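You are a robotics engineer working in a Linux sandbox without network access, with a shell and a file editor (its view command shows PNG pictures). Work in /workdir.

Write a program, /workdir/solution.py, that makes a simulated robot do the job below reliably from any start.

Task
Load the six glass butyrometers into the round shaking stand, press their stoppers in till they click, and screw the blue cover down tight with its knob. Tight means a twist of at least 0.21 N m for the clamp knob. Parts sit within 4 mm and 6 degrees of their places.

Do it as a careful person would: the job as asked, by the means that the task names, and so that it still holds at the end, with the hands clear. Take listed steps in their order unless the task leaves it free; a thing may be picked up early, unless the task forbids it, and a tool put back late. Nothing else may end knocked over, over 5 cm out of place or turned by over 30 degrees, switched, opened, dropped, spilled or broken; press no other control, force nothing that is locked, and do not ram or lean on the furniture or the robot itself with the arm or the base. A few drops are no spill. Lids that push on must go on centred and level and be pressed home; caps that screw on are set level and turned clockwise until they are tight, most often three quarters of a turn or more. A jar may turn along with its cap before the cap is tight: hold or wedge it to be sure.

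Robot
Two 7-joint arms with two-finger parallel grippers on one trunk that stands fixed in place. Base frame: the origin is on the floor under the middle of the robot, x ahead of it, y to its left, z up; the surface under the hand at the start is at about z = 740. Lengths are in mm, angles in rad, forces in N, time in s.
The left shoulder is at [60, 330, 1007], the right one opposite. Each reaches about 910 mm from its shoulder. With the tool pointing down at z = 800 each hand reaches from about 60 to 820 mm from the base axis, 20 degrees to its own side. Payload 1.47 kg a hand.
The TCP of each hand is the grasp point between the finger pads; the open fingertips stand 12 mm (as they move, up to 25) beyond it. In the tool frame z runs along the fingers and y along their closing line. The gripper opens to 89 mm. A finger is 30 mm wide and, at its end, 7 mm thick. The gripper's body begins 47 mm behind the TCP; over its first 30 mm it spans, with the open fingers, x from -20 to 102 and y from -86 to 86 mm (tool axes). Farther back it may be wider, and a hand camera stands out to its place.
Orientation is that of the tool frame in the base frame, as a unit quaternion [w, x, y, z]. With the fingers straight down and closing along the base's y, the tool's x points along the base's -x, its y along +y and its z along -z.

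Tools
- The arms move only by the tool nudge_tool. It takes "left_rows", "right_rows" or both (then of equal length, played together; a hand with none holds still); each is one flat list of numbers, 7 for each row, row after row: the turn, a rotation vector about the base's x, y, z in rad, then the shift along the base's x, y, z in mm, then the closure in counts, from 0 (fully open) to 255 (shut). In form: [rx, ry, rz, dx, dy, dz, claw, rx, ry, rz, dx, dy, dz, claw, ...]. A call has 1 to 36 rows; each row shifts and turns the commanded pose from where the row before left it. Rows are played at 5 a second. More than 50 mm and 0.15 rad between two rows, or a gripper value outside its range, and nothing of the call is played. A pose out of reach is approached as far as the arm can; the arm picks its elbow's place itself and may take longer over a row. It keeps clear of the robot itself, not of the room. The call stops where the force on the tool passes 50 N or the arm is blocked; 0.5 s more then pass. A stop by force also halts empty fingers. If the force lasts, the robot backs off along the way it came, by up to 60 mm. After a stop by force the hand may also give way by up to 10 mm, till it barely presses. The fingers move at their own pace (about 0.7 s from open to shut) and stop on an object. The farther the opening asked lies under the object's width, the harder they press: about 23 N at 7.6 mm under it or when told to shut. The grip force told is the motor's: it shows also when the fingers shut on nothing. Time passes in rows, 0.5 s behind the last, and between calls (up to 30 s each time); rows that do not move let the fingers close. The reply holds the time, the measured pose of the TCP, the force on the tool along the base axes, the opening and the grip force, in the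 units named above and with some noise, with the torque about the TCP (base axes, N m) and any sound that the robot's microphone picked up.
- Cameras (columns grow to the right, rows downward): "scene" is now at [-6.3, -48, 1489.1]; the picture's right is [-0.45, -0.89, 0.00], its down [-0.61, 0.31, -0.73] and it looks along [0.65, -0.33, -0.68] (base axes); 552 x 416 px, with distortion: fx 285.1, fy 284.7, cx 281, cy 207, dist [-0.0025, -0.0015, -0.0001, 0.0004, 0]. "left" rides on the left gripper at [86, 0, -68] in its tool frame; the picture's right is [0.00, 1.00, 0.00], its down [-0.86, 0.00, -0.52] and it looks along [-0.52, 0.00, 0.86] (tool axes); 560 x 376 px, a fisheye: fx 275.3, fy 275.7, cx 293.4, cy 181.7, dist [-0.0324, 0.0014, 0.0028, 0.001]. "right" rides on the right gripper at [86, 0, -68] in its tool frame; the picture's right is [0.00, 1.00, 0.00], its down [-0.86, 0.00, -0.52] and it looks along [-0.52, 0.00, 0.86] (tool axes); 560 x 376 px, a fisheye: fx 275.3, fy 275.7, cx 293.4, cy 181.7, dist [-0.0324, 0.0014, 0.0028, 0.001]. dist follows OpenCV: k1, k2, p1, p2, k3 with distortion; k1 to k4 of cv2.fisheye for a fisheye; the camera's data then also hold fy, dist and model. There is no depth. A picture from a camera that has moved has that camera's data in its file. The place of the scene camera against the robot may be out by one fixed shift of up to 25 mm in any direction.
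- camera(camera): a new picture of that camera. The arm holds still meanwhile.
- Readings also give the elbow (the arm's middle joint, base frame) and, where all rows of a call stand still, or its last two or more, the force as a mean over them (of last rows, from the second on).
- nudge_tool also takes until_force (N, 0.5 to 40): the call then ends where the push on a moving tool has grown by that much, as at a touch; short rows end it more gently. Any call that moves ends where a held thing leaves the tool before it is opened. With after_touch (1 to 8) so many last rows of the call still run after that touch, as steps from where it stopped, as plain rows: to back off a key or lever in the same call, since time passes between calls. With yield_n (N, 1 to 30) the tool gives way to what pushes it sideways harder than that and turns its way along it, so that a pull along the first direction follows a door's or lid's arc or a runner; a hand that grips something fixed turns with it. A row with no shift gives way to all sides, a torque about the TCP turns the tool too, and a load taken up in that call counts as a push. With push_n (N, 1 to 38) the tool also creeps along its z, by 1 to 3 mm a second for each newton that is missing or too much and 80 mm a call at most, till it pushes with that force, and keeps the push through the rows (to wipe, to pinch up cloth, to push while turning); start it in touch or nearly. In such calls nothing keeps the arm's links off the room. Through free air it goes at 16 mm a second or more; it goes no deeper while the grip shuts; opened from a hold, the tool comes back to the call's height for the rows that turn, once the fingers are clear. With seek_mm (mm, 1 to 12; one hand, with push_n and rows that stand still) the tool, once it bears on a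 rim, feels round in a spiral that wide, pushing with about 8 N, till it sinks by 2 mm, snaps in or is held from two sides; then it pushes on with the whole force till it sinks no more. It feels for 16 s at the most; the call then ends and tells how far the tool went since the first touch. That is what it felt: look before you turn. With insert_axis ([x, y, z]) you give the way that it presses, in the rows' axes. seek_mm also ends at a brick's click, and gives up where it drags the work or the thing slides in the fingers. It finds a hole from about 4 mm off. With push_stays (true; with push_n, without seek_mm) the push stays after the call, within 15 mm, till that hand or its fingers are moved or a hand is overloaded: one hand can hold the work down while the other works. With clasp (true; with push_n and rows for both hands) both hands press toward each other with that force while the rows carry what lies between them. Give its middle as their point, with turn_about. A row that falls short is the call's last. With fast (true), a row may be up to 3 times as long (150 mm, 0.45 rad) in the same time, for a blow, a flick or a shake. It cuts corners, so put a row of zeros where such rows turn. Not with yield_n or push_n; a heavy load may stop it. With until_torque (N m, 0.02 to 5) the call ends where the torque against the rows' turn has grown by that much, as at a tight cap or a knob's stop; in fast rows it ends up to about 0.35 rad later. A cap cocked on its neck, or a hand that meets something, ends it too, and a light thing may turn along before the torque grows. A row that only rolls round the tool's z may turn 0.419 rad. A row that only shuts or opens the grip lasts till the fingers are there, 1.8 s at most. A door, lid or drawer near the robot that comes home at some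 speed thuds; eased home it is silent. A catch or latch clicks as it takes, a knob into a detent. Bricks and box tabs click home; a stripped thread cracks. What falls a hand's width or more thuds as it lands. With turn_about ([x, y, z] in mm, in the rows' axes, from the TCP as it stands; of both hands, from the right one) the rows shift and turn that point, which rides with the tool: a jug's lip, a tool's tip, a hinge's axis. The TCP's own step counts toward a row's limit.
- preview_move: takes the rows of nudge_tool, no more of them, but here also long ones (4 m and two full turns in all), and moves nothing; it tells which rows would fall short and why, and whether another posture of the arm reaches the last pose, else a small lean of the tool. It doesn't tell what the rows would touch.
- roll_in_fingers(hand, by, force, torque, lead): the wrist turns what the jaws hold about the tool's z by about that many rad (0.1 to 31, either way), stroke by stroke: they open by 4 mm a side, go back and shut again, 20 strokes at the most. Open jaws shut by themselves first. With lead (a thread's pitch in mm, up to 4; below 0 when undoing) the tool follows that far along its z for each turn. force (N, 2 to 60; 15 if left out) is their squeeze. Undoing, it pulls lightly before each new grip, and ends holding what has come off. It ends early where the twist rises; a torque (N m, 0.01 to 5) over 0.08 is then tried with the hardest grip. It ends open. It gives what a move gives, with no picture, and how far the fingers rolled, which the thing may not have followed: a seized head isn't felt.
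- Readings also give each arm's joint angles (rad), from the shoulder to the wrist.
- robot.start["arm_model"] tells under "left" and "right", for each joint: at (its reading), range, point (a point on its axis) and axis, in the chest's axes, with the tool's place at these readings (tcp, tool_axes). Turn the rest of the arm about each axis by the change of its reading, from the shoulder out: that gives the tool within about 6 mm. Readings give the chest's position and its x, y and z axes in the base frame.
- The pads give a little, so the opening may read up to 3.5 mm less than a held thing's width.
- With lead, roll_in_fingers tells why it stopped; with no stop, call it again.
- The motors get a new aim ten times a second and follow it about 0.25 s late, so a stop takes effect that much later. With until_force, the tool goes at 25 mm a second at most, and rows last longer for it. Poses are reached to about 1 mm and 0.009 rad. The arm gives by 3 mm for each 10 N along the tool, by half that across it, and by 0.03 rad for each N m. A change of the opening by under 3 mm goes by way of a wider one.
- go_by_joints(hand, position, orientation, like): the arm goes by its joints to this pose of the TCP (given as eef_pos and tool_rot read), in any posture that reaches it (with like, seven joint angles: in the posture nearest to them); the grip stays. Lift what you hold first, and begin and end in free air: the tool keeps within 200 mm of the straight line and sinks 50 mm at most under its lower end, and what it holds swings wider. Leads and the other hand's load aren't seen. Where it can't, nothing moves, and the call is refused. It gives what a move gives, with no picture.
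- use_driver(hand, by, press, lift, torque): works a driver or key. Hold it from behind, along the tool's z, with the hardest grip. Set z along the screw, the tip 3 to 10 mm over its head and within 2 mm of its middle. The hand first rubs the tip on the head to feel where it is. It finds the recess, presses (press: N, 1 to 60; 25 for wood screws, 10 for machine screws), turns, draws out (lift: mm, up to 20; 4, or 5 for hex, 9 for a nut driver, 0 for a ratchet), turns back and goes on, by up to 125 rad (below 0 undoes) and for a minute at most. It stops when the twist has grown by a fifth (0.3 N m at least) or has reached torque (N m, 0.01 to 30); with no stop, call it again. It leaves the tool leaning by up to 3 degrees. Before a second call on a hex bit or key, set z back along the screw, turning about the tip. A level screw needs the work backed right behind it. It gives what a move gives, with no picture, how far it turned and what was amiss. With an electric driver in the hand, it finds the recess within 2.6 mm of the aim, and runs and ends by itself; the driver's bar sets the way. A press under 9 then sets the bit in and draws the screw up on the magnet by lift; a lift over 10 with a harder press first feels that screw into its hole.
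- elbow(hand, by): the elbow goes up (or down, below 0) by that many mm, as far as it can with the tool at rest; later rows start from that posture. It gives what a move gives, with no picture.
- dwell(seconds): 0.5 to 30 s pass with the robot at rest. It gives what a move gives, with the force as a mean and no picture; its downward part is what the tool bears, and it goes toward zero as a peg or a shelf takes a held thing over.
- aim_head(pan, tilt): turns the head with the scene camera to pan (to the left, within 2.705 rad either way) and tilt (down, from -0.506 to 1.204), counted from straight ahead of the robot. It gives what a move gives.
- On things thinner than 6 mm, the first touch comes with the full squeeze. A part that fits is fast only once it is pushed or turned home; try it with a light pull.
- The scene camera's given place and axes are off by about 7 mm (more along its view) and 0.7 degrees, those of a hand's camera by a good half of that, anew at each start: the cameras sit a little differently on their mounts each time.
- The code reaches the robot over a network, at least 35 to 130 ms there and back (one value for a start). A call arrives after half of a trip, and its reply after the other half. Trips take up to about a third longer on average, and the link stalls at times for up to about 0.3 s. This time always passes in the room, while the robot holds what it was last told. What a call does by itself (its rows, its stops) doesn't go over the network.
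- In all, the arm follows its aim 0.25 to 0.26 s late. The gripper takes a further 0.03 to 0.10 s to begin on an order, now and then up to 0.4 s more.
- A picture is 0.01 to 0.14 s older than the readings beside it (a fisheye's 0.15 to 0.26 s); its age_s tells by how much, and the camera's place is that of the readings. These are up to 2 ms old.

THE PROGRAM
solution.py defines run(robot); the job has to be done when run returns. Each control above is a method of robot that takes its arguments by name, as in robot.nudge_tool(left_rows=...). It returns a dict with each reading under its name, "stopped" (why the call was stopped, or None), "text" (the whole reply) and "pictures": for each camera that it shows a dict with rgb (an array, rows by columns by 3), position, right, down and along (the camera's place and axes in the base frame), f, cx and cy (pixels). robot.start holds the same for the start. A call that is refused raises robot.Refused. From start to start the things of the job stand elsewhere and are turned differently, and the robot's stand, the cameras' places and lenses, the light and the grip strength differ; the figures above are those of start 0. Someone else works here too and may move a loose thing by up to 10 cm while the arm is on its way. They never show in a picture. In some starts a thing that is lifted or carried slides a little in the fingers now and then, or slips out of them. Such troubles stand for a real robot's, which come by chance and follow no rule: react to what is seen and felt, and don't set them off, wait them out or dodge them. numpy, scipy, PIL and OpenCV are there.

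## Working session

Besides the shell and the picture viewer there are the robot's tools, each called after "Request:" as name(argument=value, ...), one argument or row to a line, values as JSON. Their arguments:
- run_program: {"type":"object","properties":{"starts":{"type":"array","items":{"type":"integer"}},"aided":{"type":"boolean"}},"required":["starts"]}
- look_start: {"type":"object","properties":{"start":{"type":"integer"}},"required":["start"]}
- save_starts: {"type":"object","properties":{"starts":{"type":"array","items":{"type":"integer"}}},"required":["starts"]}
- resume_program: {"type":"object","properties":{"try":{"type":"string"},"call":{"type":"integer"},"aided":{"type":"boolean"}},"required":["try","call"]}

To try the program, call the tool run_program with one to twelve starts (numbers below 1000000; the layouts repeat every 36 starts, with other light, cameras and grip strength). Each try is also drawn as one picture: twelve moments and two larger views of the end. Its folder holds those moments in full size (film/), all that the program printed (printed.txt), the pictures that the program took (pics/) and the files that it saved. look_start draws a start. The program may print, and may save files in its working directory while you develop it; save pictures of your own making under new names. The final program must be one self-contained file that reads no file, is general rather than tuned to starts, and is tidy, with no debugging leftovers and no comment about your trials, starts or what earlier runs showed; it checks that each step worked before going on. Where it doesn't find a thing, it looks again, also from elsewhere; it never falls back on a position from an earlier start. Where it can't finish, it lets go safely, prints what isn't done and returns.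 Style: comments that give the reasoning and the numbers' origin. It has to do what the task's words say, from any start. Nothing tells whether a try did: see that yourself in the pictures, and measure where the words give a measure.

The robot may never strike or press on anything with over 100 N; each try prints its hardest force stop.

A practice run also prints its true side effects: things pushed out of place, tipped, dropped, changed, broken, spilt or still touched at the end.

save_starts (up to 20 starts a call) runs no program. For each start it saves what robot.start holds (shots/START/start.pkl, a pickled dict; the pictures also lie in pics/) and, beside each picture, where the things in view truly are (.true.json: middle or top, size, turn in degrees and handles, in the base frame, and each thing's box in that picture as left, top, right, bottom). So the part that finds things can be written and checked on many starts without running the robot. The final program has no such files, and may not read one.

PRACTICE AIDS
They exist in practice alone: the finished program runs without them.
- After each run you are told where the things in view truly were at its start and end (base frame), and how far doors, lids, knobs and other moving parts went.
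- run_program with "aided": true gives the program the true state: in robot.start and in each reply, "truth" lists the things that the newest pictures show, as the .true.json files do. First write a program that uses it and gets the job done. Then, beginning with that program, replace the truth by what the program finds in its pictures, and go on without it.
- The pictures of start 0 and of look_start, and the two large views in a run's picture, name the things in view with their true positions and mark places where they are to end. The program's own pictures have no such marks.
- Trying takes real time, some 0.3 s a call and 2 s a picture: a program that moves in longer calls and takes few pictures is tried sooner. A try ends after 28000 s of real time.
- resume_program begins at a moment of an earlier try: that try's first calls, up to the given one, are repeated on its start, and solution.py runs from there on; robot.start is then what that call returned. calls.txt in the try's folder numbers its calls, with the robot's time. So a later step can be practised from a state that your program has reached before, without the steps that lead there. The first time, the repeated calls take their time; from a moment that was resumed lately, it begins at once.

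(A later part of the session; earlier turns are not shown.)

```bash
cd /workdir; sed -n 420,830p dev/main.py
```

```text
    They are held as complex numbers of twice their angle, which drops their sign.
    """
    turns = turn + np.radians(np.arange(-30, 30, 3))
    outlines = [stand_outline(np.array([0, 0, t]), holes) for t in turns]
    heights = np.fmax(outlines[0][:, 3], outlines[0][:, 4])
    offsets = grid((0, 0), 78, CELL, 0) @ [1, 1j, 0]
    scores = weight = 0
    for z in np.unique(heights):
        points = grid(middle, half, CELL, z)
        total = count = 0
        for view in views:
            tones, seen = view.sample(view.tone, points)
            dx, dy = np.gradient(cv2.GaussianBlur(tones, (0, 0), 0.8), axis=(0, 1))
            edge = ((dx + 1j * dy) ** 2).sum(2)
            total, count = total + seen * edge / (np.abs(edge) + 0.25), count + seen
        field = total / np.maximum(count, 1)
        matches = []
        for outline in outlines:
            rays = [(offsets - complex(x, y), r) for x, y, r in outline[heights == z, :3]]
            rings = sum(np.exp(-0.5 * ((np.abs(ray) - r) / 1.5) ** 2 + 2j * np.angle(ray)) for ray, r in rays)
            matches.append(cv2.filter2D(field.real, -1, rings.real) + cv2.filter2D(field.imag, -1, rings.imag))
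        scores, weight = scores + np.array(matches), weight + np.abs(rings).sum()
    return [np.array([*points[cell][:2], turns[scores[:, cell[0], cell[1]].argmax()]])
            for cell in peaks(scores.max(0) / weight, 0.1, 13)]


def find_edges(view, outline, span):
    """Look for the strongest edge within span pixels of points along the outline.

    Returns which points found one (as circle, direction, column of the height), the
    pixels found, the outline's normals there, and how many points were in sight.
    """
    middles = np.c_[outline[:, :2], np.fmax(outline[:, 3], outline[:, 4])]
    # A point for about every third pixel.
    counts = np.clip(2 * view.focal[0] * outline[:, 2] / np.linalg.norm(middles - view.eye, axis=1), 20, 120).astype(int)
    circle = np.repeat(np.arange(len(outline)), counts)
    angles = np.concatenate([np.arange(n) * 2 * np.pi / n for n in counts])
    outward = np.c_[np.cos(angles), np.sin(angles)]
    far = ((outline[circle, :2] + outline[circle, 2:3] * outward - view.eye[:2]) * outward).sum(1) > 0
    column = np.where(far, 3, 4)
    shown = np.isfinite(outline[circle, column])
    marks = circle[shown], outward[shown], column[shown]

    points = marked_points(outline, marks)
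    pixels = view.project(points)
    onward = np.cross([0, 0, 0.1], np.c_[marks[1], np.zeros(len(points))])
    normals = unit(view.project(points + onward) - pixels)[:, ::-1] * [1, -1]
    steps = np.arange(-span - 0.5, span + 0.51, 0.25)
    probes = (pixels[:, None] + steps[:, None] * normals[:, None]).astype(np.float32)
    seen = cv2.remap(view.free, probes, None, cv2.INTER_NEAREST).min(1) > 0
    light = np.stack([map_coordinates(s, [probes[..., 1], probes[..., 0]], prefilter=False) for s in view.splines], -1)
    tones = light / (3 * (np.abs(light).mean(1, keepdims=True) + 8) ** (2 / 3))    # scaled like the square roots
    change = np.linalg.norm(tones[:, 4:] - tones[:, :-4], axis=-1)     # over one pixel
    peak = change.argmax(1)
    # The grain makes changes of up to about 0.3.
    good = seen & (peak > 0) & (peak < change.shape[1] - 1) & (change.max(1) > 0.45)
    peak = np.clip(peak, 1, change.shape[1] - 2)
    before, at, after = (change[np.arange(len(peak)), peak + i] for i in (-1, 0, 1))
    offsets = steps[peak + 2] + 0.25 * (before - after) / (2 * (before - 2 * at + after) - 1e-9)
    return [m[good] for m in marks], (pixels + normals * offsets[:, None])[good], normals[good], seen.sum()


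def marked_points(outline, marks):
    circle, outward, column = marks
    return np.c_[outline[circle, :2] + outline[circle, 2:3] * outward, outline[circle, column]]


Fit = namedtuple("Fit", "values support seen")
# Support is the share of an outline that lies on edges.  Chance gives about 0.25,
# a round look-alike about 0.5, and the right thing in free sight over 0.8.
SURE = 0.62       # to tell what a thing is
STILL_THERE = 0.4  # to confirm a known thing that is partly hidden


def fit(views, model, guess, spans=(4, 2.5, 1.5), camera=None):
    """Adjust the values of model(values) until its outline lies on the edges in the views.

    With camera, the last six values are that camera's mount.
    """
    def misses(values):
        if camera:
            camera.mount = values[-6:].copy()
        outline = model(values)
        return np.concatenate([((view.project(marked_points(outline, marks)) - pixels) * normals).sum(1)
                               for view, (marks, pixels, normals, _) in zip(views, edges)])

    values = np.array(guess, float)
    for span in spans:
        edges = [find_edges(view, model(values), span) for view in views]
        seen = sum(found[3] for found in edges)
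        if len(misses(values)) < len(values) + 8:
            return Fit(values, 0.0, seen)
        values = least_squares(misses, values, loss="cauchy", f_scale=span / 5, x_scale="jac", max_nfev=15).x
        remaining = misses(values)
    return Fit(values, (np.abs(remaining) < 0.8).sum() / max(seen, 20), seen)


# A kind of loose part: the height of its top where it waits, how far below that the
# fingertips go, its width between the pads, and the tilts of the tool that hold it well.
Kind = namedtuple("Kind", "name outline search top depth width tilts")
TUBE = Kind("butyrometer", tube_outline, search_tubes, TUBE_TOP, 20, 18, range(5, 31, 5))
STOPPER = Kind("stopper", stopper_outline, search_stoppers, TABLE + 32, 11, 19, range(10, 41, 5))
COVER = Kind("cover", cover_outline, search_cover, TABLE + COVER_HEIGHT, 19, 31, range(10, 61, 5))
KNOB = Kind("knob", knob_outline, search_knob, TABLE + KNOB_HEIGHT, 16, 32, range(0, 61, 5))


def fit_part(views, kind, guess, top=None):
    return fit(views, lambda xy: kind.outline(*xy, top or kind.top), guess)


def finger_middle(views):
    """Where along the tool's y the fingers meet, which may be 2 mm off the TCP as read.

    The open fingers are dark in every view and mirror each other about that place.
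    """
    view = views[0]
    backdrop = np.percentile([v.log[..., 1] for v in views], 80, axis=0).astype(np.float32)
    y, z = np.meshgrid(view.opening / 2 + np.arange(-22, 25, 0.2), np.arange(-10, 30.0))

    def finger(side, middle):
        # Their outlines lie about 10 mm behind the middle of the pads.
        return view.sample(backdrop, view.p + np.stack([np.full_like(y, -10), middle + side * y, z], -1) @ view.R.T)[0]

    dark, bright = np.percentile(finger(1, 0), [20, 80])
    low, high = 0.7 * dark + 0.3 * bright, 0.3 * dark + 0.7 * bright
    return min(np.arange(-3, 3, 0.05),
               key=lambda m: np.abs(ramp(finger(1, m), low, high) - ramp(finger(-1, m), low, high)).mean())


def pocket_turn(view, near):
    """The turn of the six dark pockets in the cover's underside, whose middle is near that point."""
    for xy in search_discs([view], near, 40, blue, near[2], 66, 80)[:1]:
        found = fit([view], lambda v: underside_outline(*v), [*xy, near[2]], (6, 4, 2.5, 1.5))
        x, y, z = found.values
        radius, angle = np.meshgrid(HOLE_CIRCLE + np.arange(-9, 10), np.radians(np.arange(360)), indexing="ij")
        points = np.stack([x + radius * np.cos(angle), y + radius * np.sin(angle), np.full_like(angle, z)], -1)
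        shade = -view.sample(view.log[..., 2], points)[0].mean(0)
        sixfold = (shade * np.exp(6j * angle[0])).mean()
        # A pure sixfold wave would give 0.71 of the spread.
        if found.support > STILL_THERE and abs(sixfold) > 0.4 * shade.std():
            return np.angle(sixfold) / 6
    raise Trouble("the pockets under the cover can't be made out")


# ---------------------------------------------------------------- moving

class Hand:
    """One arm and its gripper, with its latest readings."""

    def __init__(self, robot, side):
        self.robot, self.side = robot, side
        self.camera = Camera()
        self.claw = 0.0
        self.clicked = False      # whether a click was heard since this was last cleared
        self.read(robot.start)

    def read(self, reply):
        w, x, y, z = reply[self.side + "_tool_rot"]
        self.p = np.array(reply[self.side + "_eef_pos"], float)
        self.R = Rotation.from_quat([x, y, z, w]).as_matrix()
        self.opening = reply[self.side + "_grip_width"]
        self.last_joint = reply[self.side + "_joint angles"][6]
        self.clicked |= "snap" in reply["text"] or "click" in reply["text"]
        return reply

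    def rows(self, shift, turn=(0, 0, 0), step=45):
        """Equal rows, within the limits of 50 mm and 0.15 rad each."""
        count = max(1, int(np.ceil(max(np.linalg.norm(shift) / step, np.linalg.norm(turn) / 0.14))))
        return [[*np.divide(turn, count), *np.divide(shift, count), self.claw]] * count

    def play(self, rows, **options):
        """Play rows; returns why they were stopped, or None."""
        for first in range(0, len(rows), 36):
            flat = [float(value) for row in rows[first:first + 36] for value in row]
            stopped = self.read(self.robot.nudge_tool(**{self.side + "_rows": flat}, **options))["stopped"]
            if stopped:
                return stopped
        return None

    def move(self, rows):
        stopped = self.play(rows)
        if stopped:
            raise Trouble(stopped)

    def follow(self, points, step=45):
        self.move([row for a, b in zip([self.p, *points], points) for row in self.rows(b - a, step=step)])

    def go(self, p, R, step=45):
        """Straight to a pose.  Rows that fall short don't stop a call, so the readings must tell."""
        for attempt in range(4):
            shift, turn = p - self.p, Rotation.from_matrix(R @ self.R.T).as_rotvec()
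            far, askew = np.linalg.norm(shift), np.linalg.norm(turn)
            if attempt and far < 4 and askew < (0.009 if attempt < 3 else 0.02):
                return
            if attempt == 3 or (attempt and (far > 25 or askew > 0.05)):
                break
            self.move(self.rows(shift, turn * (askew > 0.008), step))   # the wrist ignores smaller turns
        raise Trouble("the %s hand doesn't get to its place" % self.side)

    def travel(self, p, R, height=CRUISE):
        """Up to height, across and down, keeping within reach, which shrinks with height."""
        def column(foot, orientation):
            levels = np.linspace(foot[2], height, int(abs(height - foot[2]) // 45) + 2)[1:]
            return [within_reach([*foot[:2], z], orientation) for z in levels if height > foot[2] + 3]

        self.follow(column(self.p, self.R))
        down = column(p, R)[::-1] + [p]
        self.go(down[0], R)
        if len(down) > 1:
            self.follow(down[1:])
            self.go(p, R)

    def settle(self, target, offset=(0, 0, 0), tolerance=0.6):
        """Bring the point at offset in the tool frame onto target, closer than one move does."""
        for _ in range(6):
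            error = target - (self.p + self.R @ offset)
            if np.hypot(*error[:2]) < tolerance and abs(error[2]) < 1.2:
                return
            self.move(self.rows(error))

    def rise(self, by, step=25):
        self.move(self.rows([0, 0, by], step=step))

    def sink(self, by, step, force):
        """Go down until the push has grown by force; returns whether it did."""
        return self.play(self.rows([0, 0, -by], step=step), until_force=force) is not None

    def seek(self, width, force):
        """Feel round for a hole under the load and press it in."""
        self.play(self.rows([0, 0, 0]) * 2, push_n=force, seek_mm=width, insert_axis=[0, 0, -1])

    def aim_opening(self, opening):
        self.claw = 255 * (1 - min(opening / FULL_OPENING, 1))

    def set_opening(self, opening):
        self.aim_opening(opening)
        self.move(self.rows([0, 0, 0]) * 2)

    def look(self):
        # A picture is up to 0.26 s older than the pose that comes with it, so rest first.
        self.read(self.robot.dwell(seconds=0.5))
        picture = self.robot.camera(camera=self.side)["pictures"][self.side]
        return View(picture, self.camera, self.p, self.R, self.opening)

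    def look_at(self, target, azimuth, tilt, distance):
        """Look with target 10 degrees above the picture's middle, where the fingers don't hide it."""
        R = lean(azimuth, tilt)
        sight = np.radians(31.2 - 10)     # the camera's axis is 31.2 degrees off the tool's
        p = target - R @ (distance * np.array([-np.sin(sight), 0, np.cos(sight)]) + Camera.PLACE)
        p[2] = max(p[2], CRUISE + 5)
        self.travel(within_reach(p, R), R)
        return self.look()


# ---------------------------------------------------------------- the job

# Rounds of poses (TCP, azimuth) that look straight down on the work area from well
# above the stand.  A later round is only taken if something is still missing.
SURVEYS = [[((470, -470, 1130), -30), ((560, -350, 1130), -30), ((640, -230, 1120), -30)],
           [((640, -110, 1090), 10), ((720, -330, 1090), -20), ((600, -560, 1090), -60)],
           [((430, -620, 1090), -80), ((450, -380, 1090), 20), ((520, -200, 1090), -70)]]
SURVEY_TILT = 31
# Looks at the stand (azimuth, tilt, distance), varied enough to fix all six errors of the mount.
CALIBRATION = [(-10, 30, 260), (45, 15, 270), (20, 50, 300), (-55, 45, 300), (-100, 15, 270), (-50, 5, 330)]
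# Where the cover's hub is shown to the left camera: in free air between the arms.
SHOW_PLACE = np.array([540.0, -70.0, 1190.0])
TUBE_CARRY = PLATE + TUBE_LENGTH + 16     # a tube's top, with its tip clear of rack and plate
PATIENCE = 5                              # failures in a row before giving up

# What the fingers hold: its kind, the middle of its top in the tool frame, and the
# place and tool orientation of its pick-up.
Load = namedtuple("Load", "kind offset origin orientation")


class Job:
    def __init__(self, robot):
        self.robot = robot
        self.hand, self.helper = Hand(robot, "right"), Hand(robot, "left")
        self.calibrated = False
        self.grip_middle = np.zeros(3)    # where the fingers meet, in the tool frame
        self.fixtures = None              # racks and trays as balls
        self.bare = None                  # places with bare table around them
        self.stand = None                 # x, y, turn
        self.loose = {}                   # kind: places of the parts that still wait
        self.load = None
        self.holes = [EMPTY] * 6
        self.unclicked = set()            # holes whose stopper sits in the neck but hasn't clicked
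        self.covered = self.knob_on = self.tight = False

    def run(self):
        failures, surveyed = 0, False
        while not self.tight and failures < PATIENCE:
            try:
                if not surveyed:
                    self.survey()
                    surveyed = True
                self.next_step()()
                failures = 0
            except (Trouble, self.robot.Refused) as trouble:
                print("Trouble:", trouble)
                failures, surveyed = failures + 1, False
                self.free_hand()
        self.withdraw()
        self.report()

    def next_step(self):
        if EMPTY in self.holes:
            return self.load_tube
        if self.unclicked:
            return self.press_stopper
        if LOADED in self.holes:
            return self.fit_stopper
        if not self.covered:
            return self.fit_cover
        return self.tighten_knob if self.knob_on else self.set_knob

    def wanted(self):
        """How many parts of each kind are still to be put in."""
        return {TUBE: self.holes.count(EMPTY), STOPPER: 6 - self.holes.count(STOPPERED),
                COVER: int(not self.covered), KNOB: int(not self.knob_on)}

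    def report(self):
        if self.tight:
            print("Done: six butyrometers loaded and stoppered, the cover on and its knob tight.")
            return
        left = ["%d %s(s) to put in" % (count, kind.name) for kind, count in self.wanted().items() if count]
        left += ["%d stopper(s) to press home" % len(self.unclicked)] * bool(self.unclicked)
        print("Not done:", ", ".join(left + ["the knob to tighten"]) + ".")

    # ------------------------------------------------------------ finding things

    def survey(self):
        """Find the stand and the parts that still wait, looking from more places while any is missing."""
        hand = self.hand
        if not self.calibrated:
            self.take_posts()
        hand.follow([within_reach([*hand.p[:2], max(hand.p[2], CRUISE)], hand.R)])
        hand.aim_opening(FULL_OPENING)
        views, stand = [], None
        for poses in SURVEYS:
            for p, azimuth in poses:
                hand.travel(np.array(p, float), lean(azimuth, SURVEY_TILT))
                views.append(hand.look())
            hand.camera.cast = colour_cast(views)
            stand = self.find_stand(views)
            if stand is None:
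                continue
            self.stand = stand
            if not self.calibrated:
                views = self.calibrate(views)
            self.loose = self.find_parts(views)
            if all(len(self.loose[kind]) == count for kind, count in self.wanted().items()):
                break
        if stand is None:
            raise Trouble("the stand is not to be seen")
        self.map_table(views)

    def take_posts(self):
        """Turn the right camera away from the robot, and point the left one up at SHOW_PLACE.

        The left wrist first unwinds to where the swing needs it; the way points keep
        both hands high and apart.
        """
        helper = self.helper
        helper.move(helper.rows([0, 0, 0], helper.R[:, 2] * (-1 - helper.last_joint)))
        helper.go(np.array([520.0, 260, 1100]), lean(60, 0))
        helper.go(SHOW_PLACE + [0, 140, -120], lean(90, -120))
        self.hand.travel(np.array([400.0, -430, 1120]), lean(-90, 0))

    def stand_model(self, stand):
        return stand_outline(stand, self.holes)

    def find_stand(self, views):
        turn = 0.0 if self.stand is None else self.stand[2]
        if self.covered:    # the cover hides the stand, but is centred on it
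            fits = [fit_part(views, COVER, xy, COVER_HOME)
                    for xy in search_cover(views, WORK_MIDDLE, WORK_HALF, COVER_HOME)[:3]]
            fits = [found._replace(values=np.append(found.values, turn)) for found in fits]
        elif self.calibrated:
            fits = [fit(views, self.stand_model, guess)
                    for guess in search_stand(views, WORK_MIDDLE, WORK_HALF, self.holes, turn)[:5]]
        else:               # the views still disagree, so each must confirm it by itself
            fits = []
            for guess in search_stand(views, WORK_MIDDLE, WORK_HALF, self.holes, turn)[:2]:
                single = [self.stand_in(view, guess) for view in views]
                fits.append(sorted(single, key=lambda found: found.support)[-2])
        best = max(fits, key=lambda found: found.support, default=None)
        return best.values if best and best.support > STILL_THERE else None

    def stand_in(self, view, near):
        """The stand's pose as one view has it."""
        guesses = search_stand([view], near, 110, self.holes, near[2])
        return fit([view], self.stand_model, guesses[0] if guesses else near)

    def calibrate(self, views):
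        """Fit the camera's mount, which is off by several mm, so that all views agree."""
        hand, camera = self.hand, self.hand.camera
        camera.mount = np.zeros(6)
        views = views + [hand.look_at(np.array([*self.stand[:2], PLATE]), *look) for look in CALIBRATION]

        def holes_in(view, stand):
            return view.project(np.c_[hole_places(stand), np.full(6, PLATE)])

        singles = [(view, self.stand_in(view, self.stand)) for view in views]
        sightings = [(view, holes_in(view, found.values)) for view, found in singles if found.support > STILL_THERE]

        def misses(values):
            camera.mount = values[3:].copy()
            usual = camera.mount / [4, 4, 4, 0.007, 0.007, 0.007]     # the stated size of its errors
            return np.concatenate([(holes_in(view, values) - seen).ravel() for view, seen in sightings] + [usual])
```

```bash
cd /workdir; sed -n 830,1300p dev/main.py
```

```text
        rough = least_squares(misses, [*self.stand, *camera.mount], loss="cauchy", f_scale=2, x_scale="jac").x
        misses(rough)
        self.stand = fit(views, self.stand_model, rough, (3, 2, 1.5), camera).values[:3]

        # The other parts lie at other distances and angles, which tells a shift from a turn.
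        parts = [(kind, xy) for kind, places in self.find_parts(views).items() for xy in places]

        def scene(values):
            places = values[3:-6].reshape(-1, 2)
            return np.vstack([self.stand_model(values)] + [k.outline(*xy, k.top) for (k, _), xy in zip(parts, places)])

        guess = np.concatenate([self.stand, *[xy for _, xy in parts], camera.mount])
        self.stand = fit(views, scene, guess, (2, 1.5), camera).values[:3]
        checks = [fit([view], self.stand_model, self.stand, (1.5,)) for view in views]
        if sum(c.support > SURE and np.linalg.norm((c.values - self.stand)[:2]) < 1.5 for c in checks) < len(views) - 2:
            raise Trouble("the views of the stand don't agree")
        for view in views:
            view.mask_hand()
        self.grip_middle[1] = finger_middle(views)
        self.calibrated = True
        return views

    def find_parts(self, views):
        loose = {}
        for kind, count in self.wanted().items():
            guesses = kind.search(views, WORK_MIDDLE, WORK_HALF) if count else []
            guesses = [xy for xy in guesses if np.linalg.norm(xy - self.stand[:2]) > 75]   # not those in the stand
            loose[kind] = places = []
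            for found in sorted((fit_part(views, kind, xy) for xy in guesses[:count + 5]), key=lambda f: -f.support):
                new = all(np.linalg.norm(found.values - xy) > 15 for xy in places)
                if found.support > SURE and new and len(places) < count:
                    places.append(found.values)
        return loose

    def map_table(self, views):
        """Note where the table is bare, and where racks and trays are: they stay when their parts leave."""
        points = grid(WORK_MIDDLE, WORK_HALF, 4, TABLE)
        clearance = 4 * distance_transform_edt(top_view(views, green, points) > 0.75)
        self.bare = points[::4, ::4, :2][clearance[::4, ::4] > 35]    # the knob's radius and as much again
        holders = ([rod(xy, 26, TABLE, TABLE + 134) for xy in self.loose[TUBE]]
                   + [rod(xy, 24, TABLE + 9, TABLE + 9) for xy in self.loose[STOPPER]])
        self.fixtures = np.vstack(holders + ([] if self.fixtures is None else [self.fixtures]))

    def follow_stand(self, view):
        """Update the stand's pose from a close view."""
        if self.covered:
            found = fit_part([view], COVER, self.stand[:2], COVER_HOME)
        else:
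            found = fit([view], self.stand_model, self.stand)
        if found.support < STILL_THERE or np.linalg.norm(found.values[:2] - self.stand[:2]) > 5:
            raise Trouble("the stand is not where it was")
        self.stand[:len(found.values)] = found.values

    def check_stand(self, view):
        """Notice from a passing view, if it shows enough of it, that the stand was moved."""
        found = fit([view], self.stand_model, self.stand)
        if found.seen > 100 and (found.support < 0.3 or np.linalg.norm(found.values[:2] - self.stand[:2]) > 6):
            raise Trouble("the stand is not where it was")

    def nearest_loose(self, kind):
        if not self.loose[kind]:
            raise Trouble("no %s is to be seen" % kind.name)
        return min(self.loose[kind], key=lambda xy: np.linalg.norm(xy - self.stand[:2]))

    def spot(self, xy, tip, rise):
        """A Spot with all known obstacles, except those on its own axis."""
        balls = [self.fixtures, rod(self.stand, 8, PLATE, POST_TOP), rod(self.stand, 4, POST_TOP, STUD_TOP),
                 hoop(self.stand, 68, PLATE - 3, 5), hoop(self.stand, 68, TABLE + 3, 7)]
        balls += [rod(place, 11, PLATE, STOPPER_HOME if held == STOPPERED else TUBE_TOP)
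                  for place, held in zip(hole_places(self.stand), self.holes) if held != EMPTY]
        balls += [rod(place, 11, PLATE, TUBE_TOP) for place in self.loose[TUBE]]
        balls += [rod(place, 16, TABLE + 8, TABLE + COVER_HEIGHT) for place in self.loose[COVER] + self.loose[KNOB]]
        balls += [hoop(place, 64, TABLE + 1, 8) for place in self.loose[COVER] if np.linalg.norm(place - xy) > 10]
        if self.covered:
            balls.append(hoop(self.stand, 68, COVER_HOME - 22, 8))
        balls = np.vstack(balls)
        return Spot(xy, tip, rise, balls[np.linalg.norm(balls[:, :2] - xy, axis=1) > 10])

    # ------------------------------------------------------------ handling

    def pick(self, kind, xy, R):
        """Look at the part from just above, grip it and lift it a little."""
        hand = self.hand

        def grasp():
            return grasp_point(xy, kind.top - kind.depth, R) - R @ self.grip_middle

        hand.aim_opening(kind.width + 16)
        hand.travel(grasp() + [0, 0, 45], R)
        view = hand.look()
        fits = [fit_part([view], kind, guess) for guess in [xy, *kind.search([view], xy, 100)[:3]]]
        fits = [found for found in fits if np.linalg.norm(found.values - xy) < 10]
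        best = max(fits, key=lambda found: found.support, default=None)
        if best is None or best.support < STILL_THERE:
            raise Trouble("the %s is not where it was" % kind.name)
        others = [place for place in self.loose[kind] if np.linalg.norm(place - xy) > 10]
        xy = best.values
        hand.settle(grasp() + [0, 0, 22], tolerance=1.0)    # the fingertips are still over its top
        if hand.sink(22, 5, 6):
            raise Trouble("the fingers met something beside the %s" % kind.name)
        hand.settle(grasp(), tolerance=0.8)
        hand.set_opening(0)
        offset = hand.R.T @ (np.array([*xy, kind.top]) - hand.p)
        offset[1] = self.grip_middle[1]                     # the fingers have centred it
        self.load = Load(kind, offset, xy, R)
        self.loose[kind] = others
        self.check_grip()
        hand.rise(25, step=10)
        self.check_grip()

    def holding(self):
        return self.load is not None and abs(self.hand.opening - self.load.kind.width) < 5

    def check_grip(self):
        if not self.holding():
            raise Trouble("the %s is not in the fingers" % self.load.kind.name)

    def load_top(self):
        return self.hand.p + self.hand.R @ self.load.offset

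    def carry(self, xy, top, R, height=CRUISE):
        self.hand.travel(np.array([*xy[:2], top]) - R @ self.load.offset, R, height)
        self.check_grip()

    def carry_tube(self, xy, R):
        """A tube hangs lower than the tops of the others and the post, so it must go round them."""
        hand, offset = self.hand, self.load.offset
        start = self.load_top()[:2]
        standing = self.loose[TUBE] + [p for p, held in zip(hole_places(self.stand), self.holes) if held != EMPTY]
        posts = np.array([[*self.stand[:2], 8]] + [[*place, 12] for place in standing])
        halfway = Rotation.from_matrix([hand.R, R]).mean().as_matrix()

        def tcp(place, orientation):
            return np.array([*place, TUBE_CARRY]) - orientation @ offset

        via = detour(start, xy, posts, lambda place: spare_reach(tcp(place, halfway), halfway) > 8)
        hand.go(tcp(via, halfway), halfway, step=25)
        hand.go(tcp(xy, R), R, step=25)
        self.check_grip()

    def measure_load(self, view):
        """Follow a slide in the fingers.  The cover's wide rim tells its whole place; of the
        small parts too little shows for more than the height, the way they slide."""
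        outline, top = self.load.kind.outline, self.load_top()
        if self.load.kind is COVER:
            found = fit([view], lambda point: outline(*point), top, (12, 6, 3, 1.5))
        else:
            found = fit([view], lambda z: outline(*top[:2], *z), top[2:], (12, 6, 3, 1.5))
        if found.support > STILL_THERE:
            top[-len(found.values):] = found.values
            self.load = self.load._replace(offset=self.hand.R.T @ (top - self.hand.p))
        return found.support > STILL_THERE

    def align(self, xy, top):
        self.hand.settle(np.array([*xy[:2], top]), self.load.offset)

    def lower(self, top, step, force):
        """Lower the load until its top is at this height or it bears; returns whether it bears."""
        touched = self.hand.sink(max(self.load_top()[2] - top, step), step, force)
        self.check_grip()
        return touched

    def lower_tube(self, xy):
        """Into a hole, stopping to centre it anew before its wide body and its tip arrive."""
        self.align(xy, TUBE_CARRY)
        if not self.lower(TUBE_TOP + 38, 5, 5):
            self.align(xy, TUBE_TOP + 38)
            if not self.lower(TUBE_TOP + 8, 3, 5):
                self.lower(TUBE_TOP - 6, 1, 4)
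        return self.load_top()[2] - TUBE_TOP

    def release(self, clear_by=40):
        self.hand.set_opening(self.load.kind.width + 14)
        self.load = None
        self.hand.rise(clear_by)

    def set_down(self, xy, R):
        """Stand the load on the table, or in its tray or rack, and let go."""
        kind = self.load.kind
        if kind is TUBE:
            if np.linalg.norm(self.load_top()[:2] - xy) > 8:
                self.hand.rise(TUBE_CARRY - self.load_top()[2])
                self.carry_tube(xy, R)
            if self.lower_tube(xy) > 60:      # not yet deep enough for the rack to hold it
                raise Trouble("the butyrometer doesn't go back into its rack")
        else:
            self.hand.rise(20)                # straight off the stud, if it is on it
            self.carry(xy, kind.top + 20, R, CRUISE + 20 * (kind is COVER))
            self.align(xy, kind.top + 16)
            self.lower(kind.top - 6, 1.5, 3)
        self.release()
        self.loose[kind].append(xy)

    def free_hand(self):
        """After trouble: put back what the hand holds, and get clear."""
        hand = self.hand
        for _ in range(2):
            try:
                if self.holding():
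                    self.set_down(self.load.origin, self.load.orientation)
            except (Trouble, self.robot.Refused) as trouble:
                print("Trouble while putting back:", trouble)
        if self.holding():                    # the last resort: let go on whatever lies below
            hand.sink(self.load_top()[2] - TABLE, 5, 3)
        self.load = None
        hand.aim_opening(hand.opening + 14 if hand.claw == 255 else hand.opening)
        hand.play(hand.rows([0, 0, 0]) * 2 + hand.rows([0, 0, np.clip(CRUISE - hand.p[2], 0, 30)], step=15))

    def withdraw(self):
        """Up and back towards the shoulder, clear of everything."""
        hand = self.hand
        try:
            hand.travel(within_reach([*(0.7 * hand.p + 0.3 * SHOULDER)[:2], CRUISE + 60], hand.R), hand.R)
        except (Trouble, self.robot.Refused) as trouble:
            print("Trouble while withdrawing:", trouble)

    # ------------------------------------------------------------ the steps

    def load_tube(self):
        """Nearest tube into the farthest hole, so that neither is in the way of those that follow."""
        hand, tube = self.hand, self.nearest_loose(TUBE)
        places, racks = hole_places(self.stand), np.mean(self.loose[TUBE], 0)
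        hole = max((i for i in range(6) if self.holes[i] == EMPTY), key=lambda i: np.linalg.norm(places[i] - racks))
        spots = [self.spot(xy, TUBE_TOP - TUBE.depth, TUBE_CARRY - TUBE_TOP) for xy in (tube, places[hole])]
        at_rack, at_stand = choose_leans(spots, TUBE.width + 14, TUBE.tilts)
        self.pick(TUBE, tube, at_rack)
        hand.rise(TUBE_CARRY - self.load_top()[2])
        self.check_stand(hand.look())
        self.check_grip()
        self.carry_tube(places[hole], at_stand)
        self.follow_stand(hand.look())
        # It must come to bear at its proper depth, give or take a slide in the fingers.
        if not -4 < self.lower_tube(hole_places(self.stand)[hole]) < 8:
            raise Trouble("the butyrometer doesn't go down into the stand")
        self.holes[hole] = LOADED
        self.release()

    def fit_stopper(self):
        hand, stopper = self.hand, self.nearest_loose(STOPPER)
        places = hole_places(self.stand)
        hole = max((i for i in range(6) if self.holes[i] == LOADED), key=lambda i: np.linalg.norm(places[i] - SHOULDER[:2]))
        spots = [self.spot(stopper, STOPPER.top - STOPPER.depth, 45),
                 self.spot(places[hole], STOPPER_HOME - STOPPER.depth, 75)]
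        at_tray, at_stand = choose_leans(spots, STOPPER.width + 14, STOPPER.tilts)
        self.pick(STOPPER, stopper, at_tray)
        self.carry(places[hole], STUD_TOP + STOPPER_LENGTH + 9, at_stand)
        view = hand.look()
        self.follow_stand(view)
        self.measure_load(view)
        neck = hole_places(self.stand)[hole]
        hand.clicked = False
        for gap in (8, 2.5):      # between its plug and the neck
            self.align(neck, TUBE_TOP + STOPPER_LENGTH + gap)
        self.lower(STOPPER_HOME - 10, 2, 8)       # the click takes less than 8 N
        if not hand.clicked:
            hand.seek(4, 12)
        if not hand.clicked and self.load_top()[2] > STOPPER_HOME + 8:
            raise Trouble("the stopper doesn't find the neck")
        # Once it is in the neck it stays there: pulling at it would lift the tube.
        self.holes[hole] = STOPPERED
        if not hand.clicked:
            self.unclicked.add(hole)
        self.release()

    def press_stopper(self):
        """Press a stopper that hasn't clicked with the tip of the shut fingers."""
        hand, hole = self.hand, min(self.unclicked)
        xy = hole_places(self.stand)[hole]
        R, = choose_leans([self.spot(xy, STOPPER_HOME, 45)], 0, STOPPER.tilts)
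        tip = self.grip_middle + [-0.7 * FINGER_HALF_WIDTH, 0, FINGERTIP]     # near their lowest edge
        hand.aim_opening(0)
        hand.travel(np.array([*xy, STOPPER_HOME + 25]) - R @ tip, R)
        hand.clicked = False
        hand.sink(35, 2, 22)
        hand.rise(35)
        # Without a click even under 22 N, it must have been home already; its height tells.
        if not hand.clicked and self.stopper_heights()[hole] > STOPPER_HOME + 1.5:
            raise Trouble("a stopper doesn't click in")
        self.unclicked.discard(hole)

    def stopper_heights(self):
        """Look at the stand from two sides, update its pose and measure the top of each stopper."""
        self.hand.aim_opening(FULL_OPENING)
        views = [self.hand.look_at(np.array([*self.stand[:2], STOPPER_HOME]), *look)
                 for look in ((20, 45, 220), (-50, 10, 220))]
        found = fit(views, self.stand_model, self.stand)
        if found.support < STILL_THERE:
            raise Trouble("the stand is not where it was")
        self.stand = found.values
        fits = [fit(views, lambda point: stopper_outline(*point), [*xy, STOPPER_HOME], (8, 4, 2, 1.5))
                for xy in hole_places(self.stand)]
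        return np.array([f.values[2] if f.support > STILL_THERE else np.inf for f in fits])

    def fit_cover(self):
        """The pockets under the cover must meet the stoppers, so its turn is read from below."""
        hand = self.hand
        proud = np.flatnonzero(self.stopper_heights() > STOPPER_HOME + 2.5)
        if len(proud):
            self.unclicked.update(proud)
            raise Trouble("not all stoppers are home")
        cover = self.nearest_loose(COVER)
        R, = choose_leans([self.spot(cover, COVER.top - COVER.depth, 250)], COVER.width + 14, COVER.tilts)
        self.pick(COVER, cover, R)
        facing = Rotation.from_rotvec([0, 0, -np.arctan2(R[1, 0], R[0, 0])]).as_matrix() @ R     # azimuth 0
        self.carry(SHOW_PLACE, SHOW_PLACE[2], facing, CRUISE + 20)
        view = hand.look()
        self.measure_load(view)
        pockets = hand.R.T @ self.level(pocket_turn(self.helper.look(), self.load_top() - [0, 0, COVER_HEIGHT]))
        self.check_stand(view)

        def matched(extra=0.0):
            """The tool's orientation that has a pocket over each stopper, at an azimuth of -45 to 15 degrees."""
            x, y, _ = facing @ pockets
            turn = (self.stand[2] - np.arctan2(y, x) + np.pi / 4) % (np.pi / 3) - np.pi / 4
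            return Rotation.from_rotvec([0, 0, turn + extra]).as_matrix() @ facing

        self.carry(self.stand, STUD_TOP + COVER_HEIGHT + 20, matched())
        if not self.measure_load(hand.look()):
            raise Trouble("the cover can't be made out in the fingers")
        self.thread_on(STUD_TOP + COVER_HEIGHT, COVER_HOME + 8, COVER_HOME - 7)
        # The pockets have 1 mm of play, or about 1 degree; try to either side if it rests on the stoppers.
        for extra in np.radians([1.5, -1.5, 3, -3, 4.5, -4.5, np.nan]):
            self.measure_load(hand.look())
            if self.load_top()[2] < COVER_HOME + 2.5:
                break
            if np.isnan(extra):
                raise Trouble("the cover doesn't settle on the stoppers")
            hand.go(np.array([*self.stand[:2], COVER_HOME + 10]) - matched(extra) @ self.load.offset, matched(extra))
            self.lower(COVER_HOME - 7, 1, 8)
        self.covered = True
        self.release()
        if abs(self.height_of(COVER, COVER_HOME) - COVER_HOME) > 3:
            raise Trouble("the cover doesn't lie as it should")

    @staticmethod
    def level(angle):
        return np.array([np.cos(angle), np.sin(angle), 0])

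    def thread_on(self, meets, enough, aim):
        """Lower the load over the stud, which it meets at one height of its top, until that is under enough."""
        self.align(self.stand, meets + 3)
        for attempt in range(4):
            # 7 N passes the chamfers; the stand isn't fixed, so it takes no more at a time.
            self.lower(aim, 1.5, 7)
            if self.load_top()[2] < enough:
                return
            if self.load_top()[2] > meets - 6 and attempt < 2:
                self.hand.seek(3, 9)
        raise Trouble("the %s doesn't go over the stud" % self.load.kind.name)

    def height_of(self, kind, top):
        """The height of a part's top on the stand's axis, from where the hand is."""
        found = fit([self.hand.look()], lambda point: kind.outline(*point), [*self.stand[:2], top], (10, 5, 2.5, 1.5))
        if found.support < STILL_THERE or np.linalg.norm(found.values[:2] - self.stand[:2]) > 5:
            raise Trouble("the %s is not to be seen on the stand" % kind.name)
        return found.values[2]

    def set_knob(self):
        """Turning needs the tool upright on the knob.  Out of upright reach, it is fetched nearer first."""
        hand, knob = self.hand, self.nearest_loose(KNOB)
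        tip, opening = KNOB.top - KNOB.depth, KNOB.width + 16

        def upright_ease(xy):
            spot = self.spot(xy, tip, 50)
            return max(ease(spot, opening, lean(azimuth, 0)) for azimuth in (-60, -20, 20))

        if upright_ease(knob) < 0.5:
            nearby = sorted((xy for xy in self.bare if spare_reach(np.array([*xy, tip + 75]), lean(0, 0)) > 25),
                            key=lambda xy: np.linalg.norm(xy - knob))
            place = next((xy for xy in nearby if upright_ease(xy) > 1), None)
            if place is None:
                raise Trouble("there is no free place to take the knob upright")
            fetch, put = choose_leans([self.spot(xy, tip, 50) for xy in (knob, place)], opening, KNOB.tilts)
            self.pick(KNOB, knob, fetch)
            self.set_down(place, put)
            knob = place
        R, = choose_leans([self.spot(knob, tip, 50)], opening, [0])
        self.pick(KNOB, knob, R)
        self.carry(self.stand, STUD_TOP + KNOB_HEIGHT + 8, R, CRUISE - 5)
        view = hand.look()
        self.follow_stand(view)
        self.measure_load(view)
        self.thread_on(STUD_TOP + KNOB_HEIGHT, KNOB_SET + 2.5, KNOB_SET - 6)
        # The first strokes follow at once, in the grip that holds it level.
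        self.knob_on, self.load = True, None
        self.screw_down()

    def tighten_knob(self):
        """Take up the turning again after an interruption."""
        hand, R = self.hand, lean(-20, 0)
        hand.aim_opening(KNOB.width + 16)
        hand.travel(grasp_point(self.stand, KNOB_SET + 6, R), R)
        top = self.height_of(KNOB, (KNOB_SET + KNOB_HOME) / 2)
        hand.settle(grasp_point(self.stand, top - KNOB.depth, R))
        self.screw_down()

    def screw_down(self):
        """Turn clockwise until the twist is reached, and see that the knob is down on the hub by then."""
        hand = self.hand
        wound = hand.last_joint
        # Six turns take it home, and a call makes two to three.
        for _ in range(5):
            reply = hand.read(self.robot.roll_in_fingers(hand="right", by=25, lead=THREAD_PITCH, torque=TWIST))
            if reply["stopped"]:
                break
        hand.set_opening(KNOB.width + 16)
        hand.rise(25, step=15)
        hand.move(hand.rows([0, 0, 0], hand.R[:, 2] * (wound - hand.last_joint)))
        top = self.height_of(KNOB, KNOB_HOME)
        if "torque asked for" not in reply["text"] or top > KNOB_HOME + 2.5:
            raise Trouble("the knob is not yet tight")
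        self.tight = True


def run(robot):
    Job(robot).run()
```

```bash
cd /workdir; cat dev/mk.sh; echo ----; cat dev/logs.py; echo ----; cat dev/u1.py; echo ----; cat dev/u2.py; echo; ls runs; ls runs/016*start7 | head -30
```

```text
cat dev/lib1.py dev/plan.py dev/skel.py | sed "s/        print('go',/        0 and print('go',/;s/^    print(tag,k,'err'/    0 and print(tag,k,'err'/;s/^        print(tag,'t',r\['t'\]/        'heard' in r['text'] and 'snap' not in r['text'] and print(tag,'t',r['t']/" | sed "s/print('.'\*3000)/pass/" > solution.py; python -c "import solution"; date
----
import pickle,cv2,numpy as np,glob
def load(run):
    L=pickle.load(open(f'/workdir/runs/{run}/log.pkl','rb'))
    for e in L:
        if e['pic']['rgb'].ndim<3: e['pic']['rgb']=cv2.imdecode(e['pic']['rgb'],1)
    return L
RUNS=['013_start1','013_start2','013_start3','016_start7','016_start14','016_start15','016_start20']
def sheet(ims,cols,out,k=1,labels=None):
    ims=[cv2.resize(np.ascontiguousarray(i),None,fx=k,fy=k,interpolation=cv2.INTER_CUBIC if k>1 else cv2.INTER_AREA) for i in ims]
    H=max(i.shape[0] for i in ims); W=max(i.shape[1] for i in ims); S=np.zeros(((len(ims)+cols-1)//cols*H,cols*W,3),np.uint8)
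    for i,im in enumerate(ims):
        if im.ndim==2: im=np.dstack([im]*3)
        im=np.ascontiguousarray(im[:,:,::-1])
        if labels: cv2.putText(im,str(labels[i]),(3,12),0,.42,(0,255,255),1)
        S[i//cols*H:i//cols*H+im.shape[0],i%cols*W:i%cols*W+im.shape[1]]=im
    cv2.imwrite('/workdir/v/'+out,S)
----
from logs import *; from main import *; import time,types
np.set_printoptions(suppress=True,linewidth=220,precision=2)
start=pickle.load(open('../shots/0/start.pkl','rb'))
def tr(L,n,i=1): return np.array([t['centre'][:2] for t in L[i]['truth'] if t['name']==n])
ims=[]
for run in RUNS:
    L=load(run); J=Job(types.SimpleNamespace(start=start)); cam=J.hand.camera; t0=time.time()
    mk=lambda e:View(e['pic'],cam,e['p'],e['R'],e['w'])
    V=[mk(e) for e in L[:3]]; it=iter(L[3:9]); J.hand.look_at=lambda *a:mk(next(it))
    cam.cast=colour_cast(V); J.stand=J.find_stand(V); t1=time.time(); V=J.calibrate(V); t2=time.time(); J.loose=J.find_parts(V); t3=time.time(); J.map_table(V)
    st=[t for t in L[1]['truth'] if t['name']=='shaking stand'][0]
    print(run,'cast',cam.cast,'stand',J.stand[:2]-st['centre'][:2],cam.mount[:3],J.grip_middle[1].round(2),[len(v) for v in J.loose.values()],[len(v) for v in J.find_parts(V[:3]).values()],np.diff([t0,t1,t2,t3]))
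    for k in J.loose:
        g=[xy for xy in k.search(V[:3],WORK_MIDDLE,WORK_HALF)][:J.wanted()[k]+3]
        print('    ',k.name,np.array([fit_part(V[:3],k,xy).support for xy in g]),np.array([fit_part(V,k,xy).support for xy in g]))
    P=grid(WORK_MIDDLE,WORK_HALF,2,TABLE); im=np.dstack([top_view(V,green,P)*150]*3).astype(np.uint8)
    for xy in J.bare:
        cv2.circle(im,tuple(((xy-P[0,0,:2])/2).astype(int)[::-1]),2,(255,0,0) if spare_reach(np.array([*xy,822]),lean(0,0))>25 else (0,0,255),-1)
    ims.append(im[::-1,::-1])
    # replay of later checks
    out={}; H=hole_places(J.stand)
    for e in L[9:]:
        v=mk(e); tag=e['tag']; o=out.setdefault(tag,[])
        near=np.linalg.norm(H-e['p'][:2],axis=1).argmin()
        if tag=='loaded': J.holes[near]=LOADED
        if tag in('held tube','over hole','loaded','over neck','stoppered','held cover high'):
            f=fit([v],J.stand_model,J.stand); o.append('%.2f/%d/%.1f/%.1f'%(f.support,f.seen,np.linalg.norm((f.values-J.stand)[:2]),np.degrees(f.values[2]-J.stand[2])))
        if tag=='over neck': J.holes[near]=STOPPERED
        if tag.startswith('hover'):
            k={'b':TUBE,'r':STOPPER,'s':COVER,'c':KNOB}[tag[6]]; xy=min(J.loose[k],key=lambda q:np.linalg.norm(q-e['p'][:2])); 
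            if np.linalg.norm(xy-e['p'][:2])<40: f=fit_part([v],k,xy); o.append('%.2f/%.1f/%d'%(f.support,np.linalg.norm(f.values-xy),len(k.search([v],xy,100))))
    for k,o in out.items():
        if o: print('      ',k.ljust(22),' '.join(o))
sheet(ims,4,'a.png')
----
from logs import *; from main import *
np.set_printoptions(suppress=True,linewidth=220,precision=2)
B=pickle.load(open('bundle.pkl','rb'))
for run in RUNS:
    L=load(run); y=B[run]; cam=Camera(); cam.mount=y[-6:].copy(); mk=lambda e:View(e['pic'],cam,e['p'],e['R'],e['w'])
    V=[mk(e) for e in L[:9]]; k=[t['centre'][:2] for t in L[1]['truth'] if t['name']=='clamp knob'][0]
    def model(x):
        d=x[31:-6]
        rows=[[*x[:2],d[0],d[1],UNSEEN]]+[[*h,d[2],UNSEEN,d[1]] for h in hole_places(x)]+[[*x[3:5],*d[3:6]]]+[[*p,*d[6:9]] for p in x[5:17].reshape(6,2)]
        for p in x[17:29].reshape(6,2): rows+=[[*p,d[9],d[10],d[10]],[*p,d[11],UNSEEN,d[12]],[*p,d[13],UNSEEN,d[14]]]
        return np.array(rows+[[*x[29:31],*d[15:18]]])
    f=fit(V,model,np.r_[y[:29],k,72,866.3,12.5,71.8,748.7,748.4,10,770.5,758.4,10.8,909.2,10.7,875,12.95,864,15.8,761.2,741.5,y[-6:]],(3,2,1.5),cam)
    print(f.values[31:-6],round(f.support,2))
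    if run[:3]=='016':
        N=[mk(e) for e in L if e['tag'] in('hover stand cover','hover rubber stopper')]; g=fit(V+N,lambda x:np.array([x]),np.r_[y[3:5],72,748.7,748.4],(3,2,1.5)); print('      cover',g.values[2:],g.support)

003_start0
004_start0
005_start0
006_start0
007_start0
008_start0
009_start0
010_start0
011_start0
012_start0
013_start1
013_start2
013_start3
014_start14
014_start15
014_start20
014_start25
014_start28
014_start4
014_start7
014_start8
015_start14
015_start15
015_start20
015_start4
015_start7
015_start8
016_start14
016_start15
016_start20
016_start7
calls.txt
film
film.png
log.pkl
out.txt
pics
printed.txt
solution.py
```

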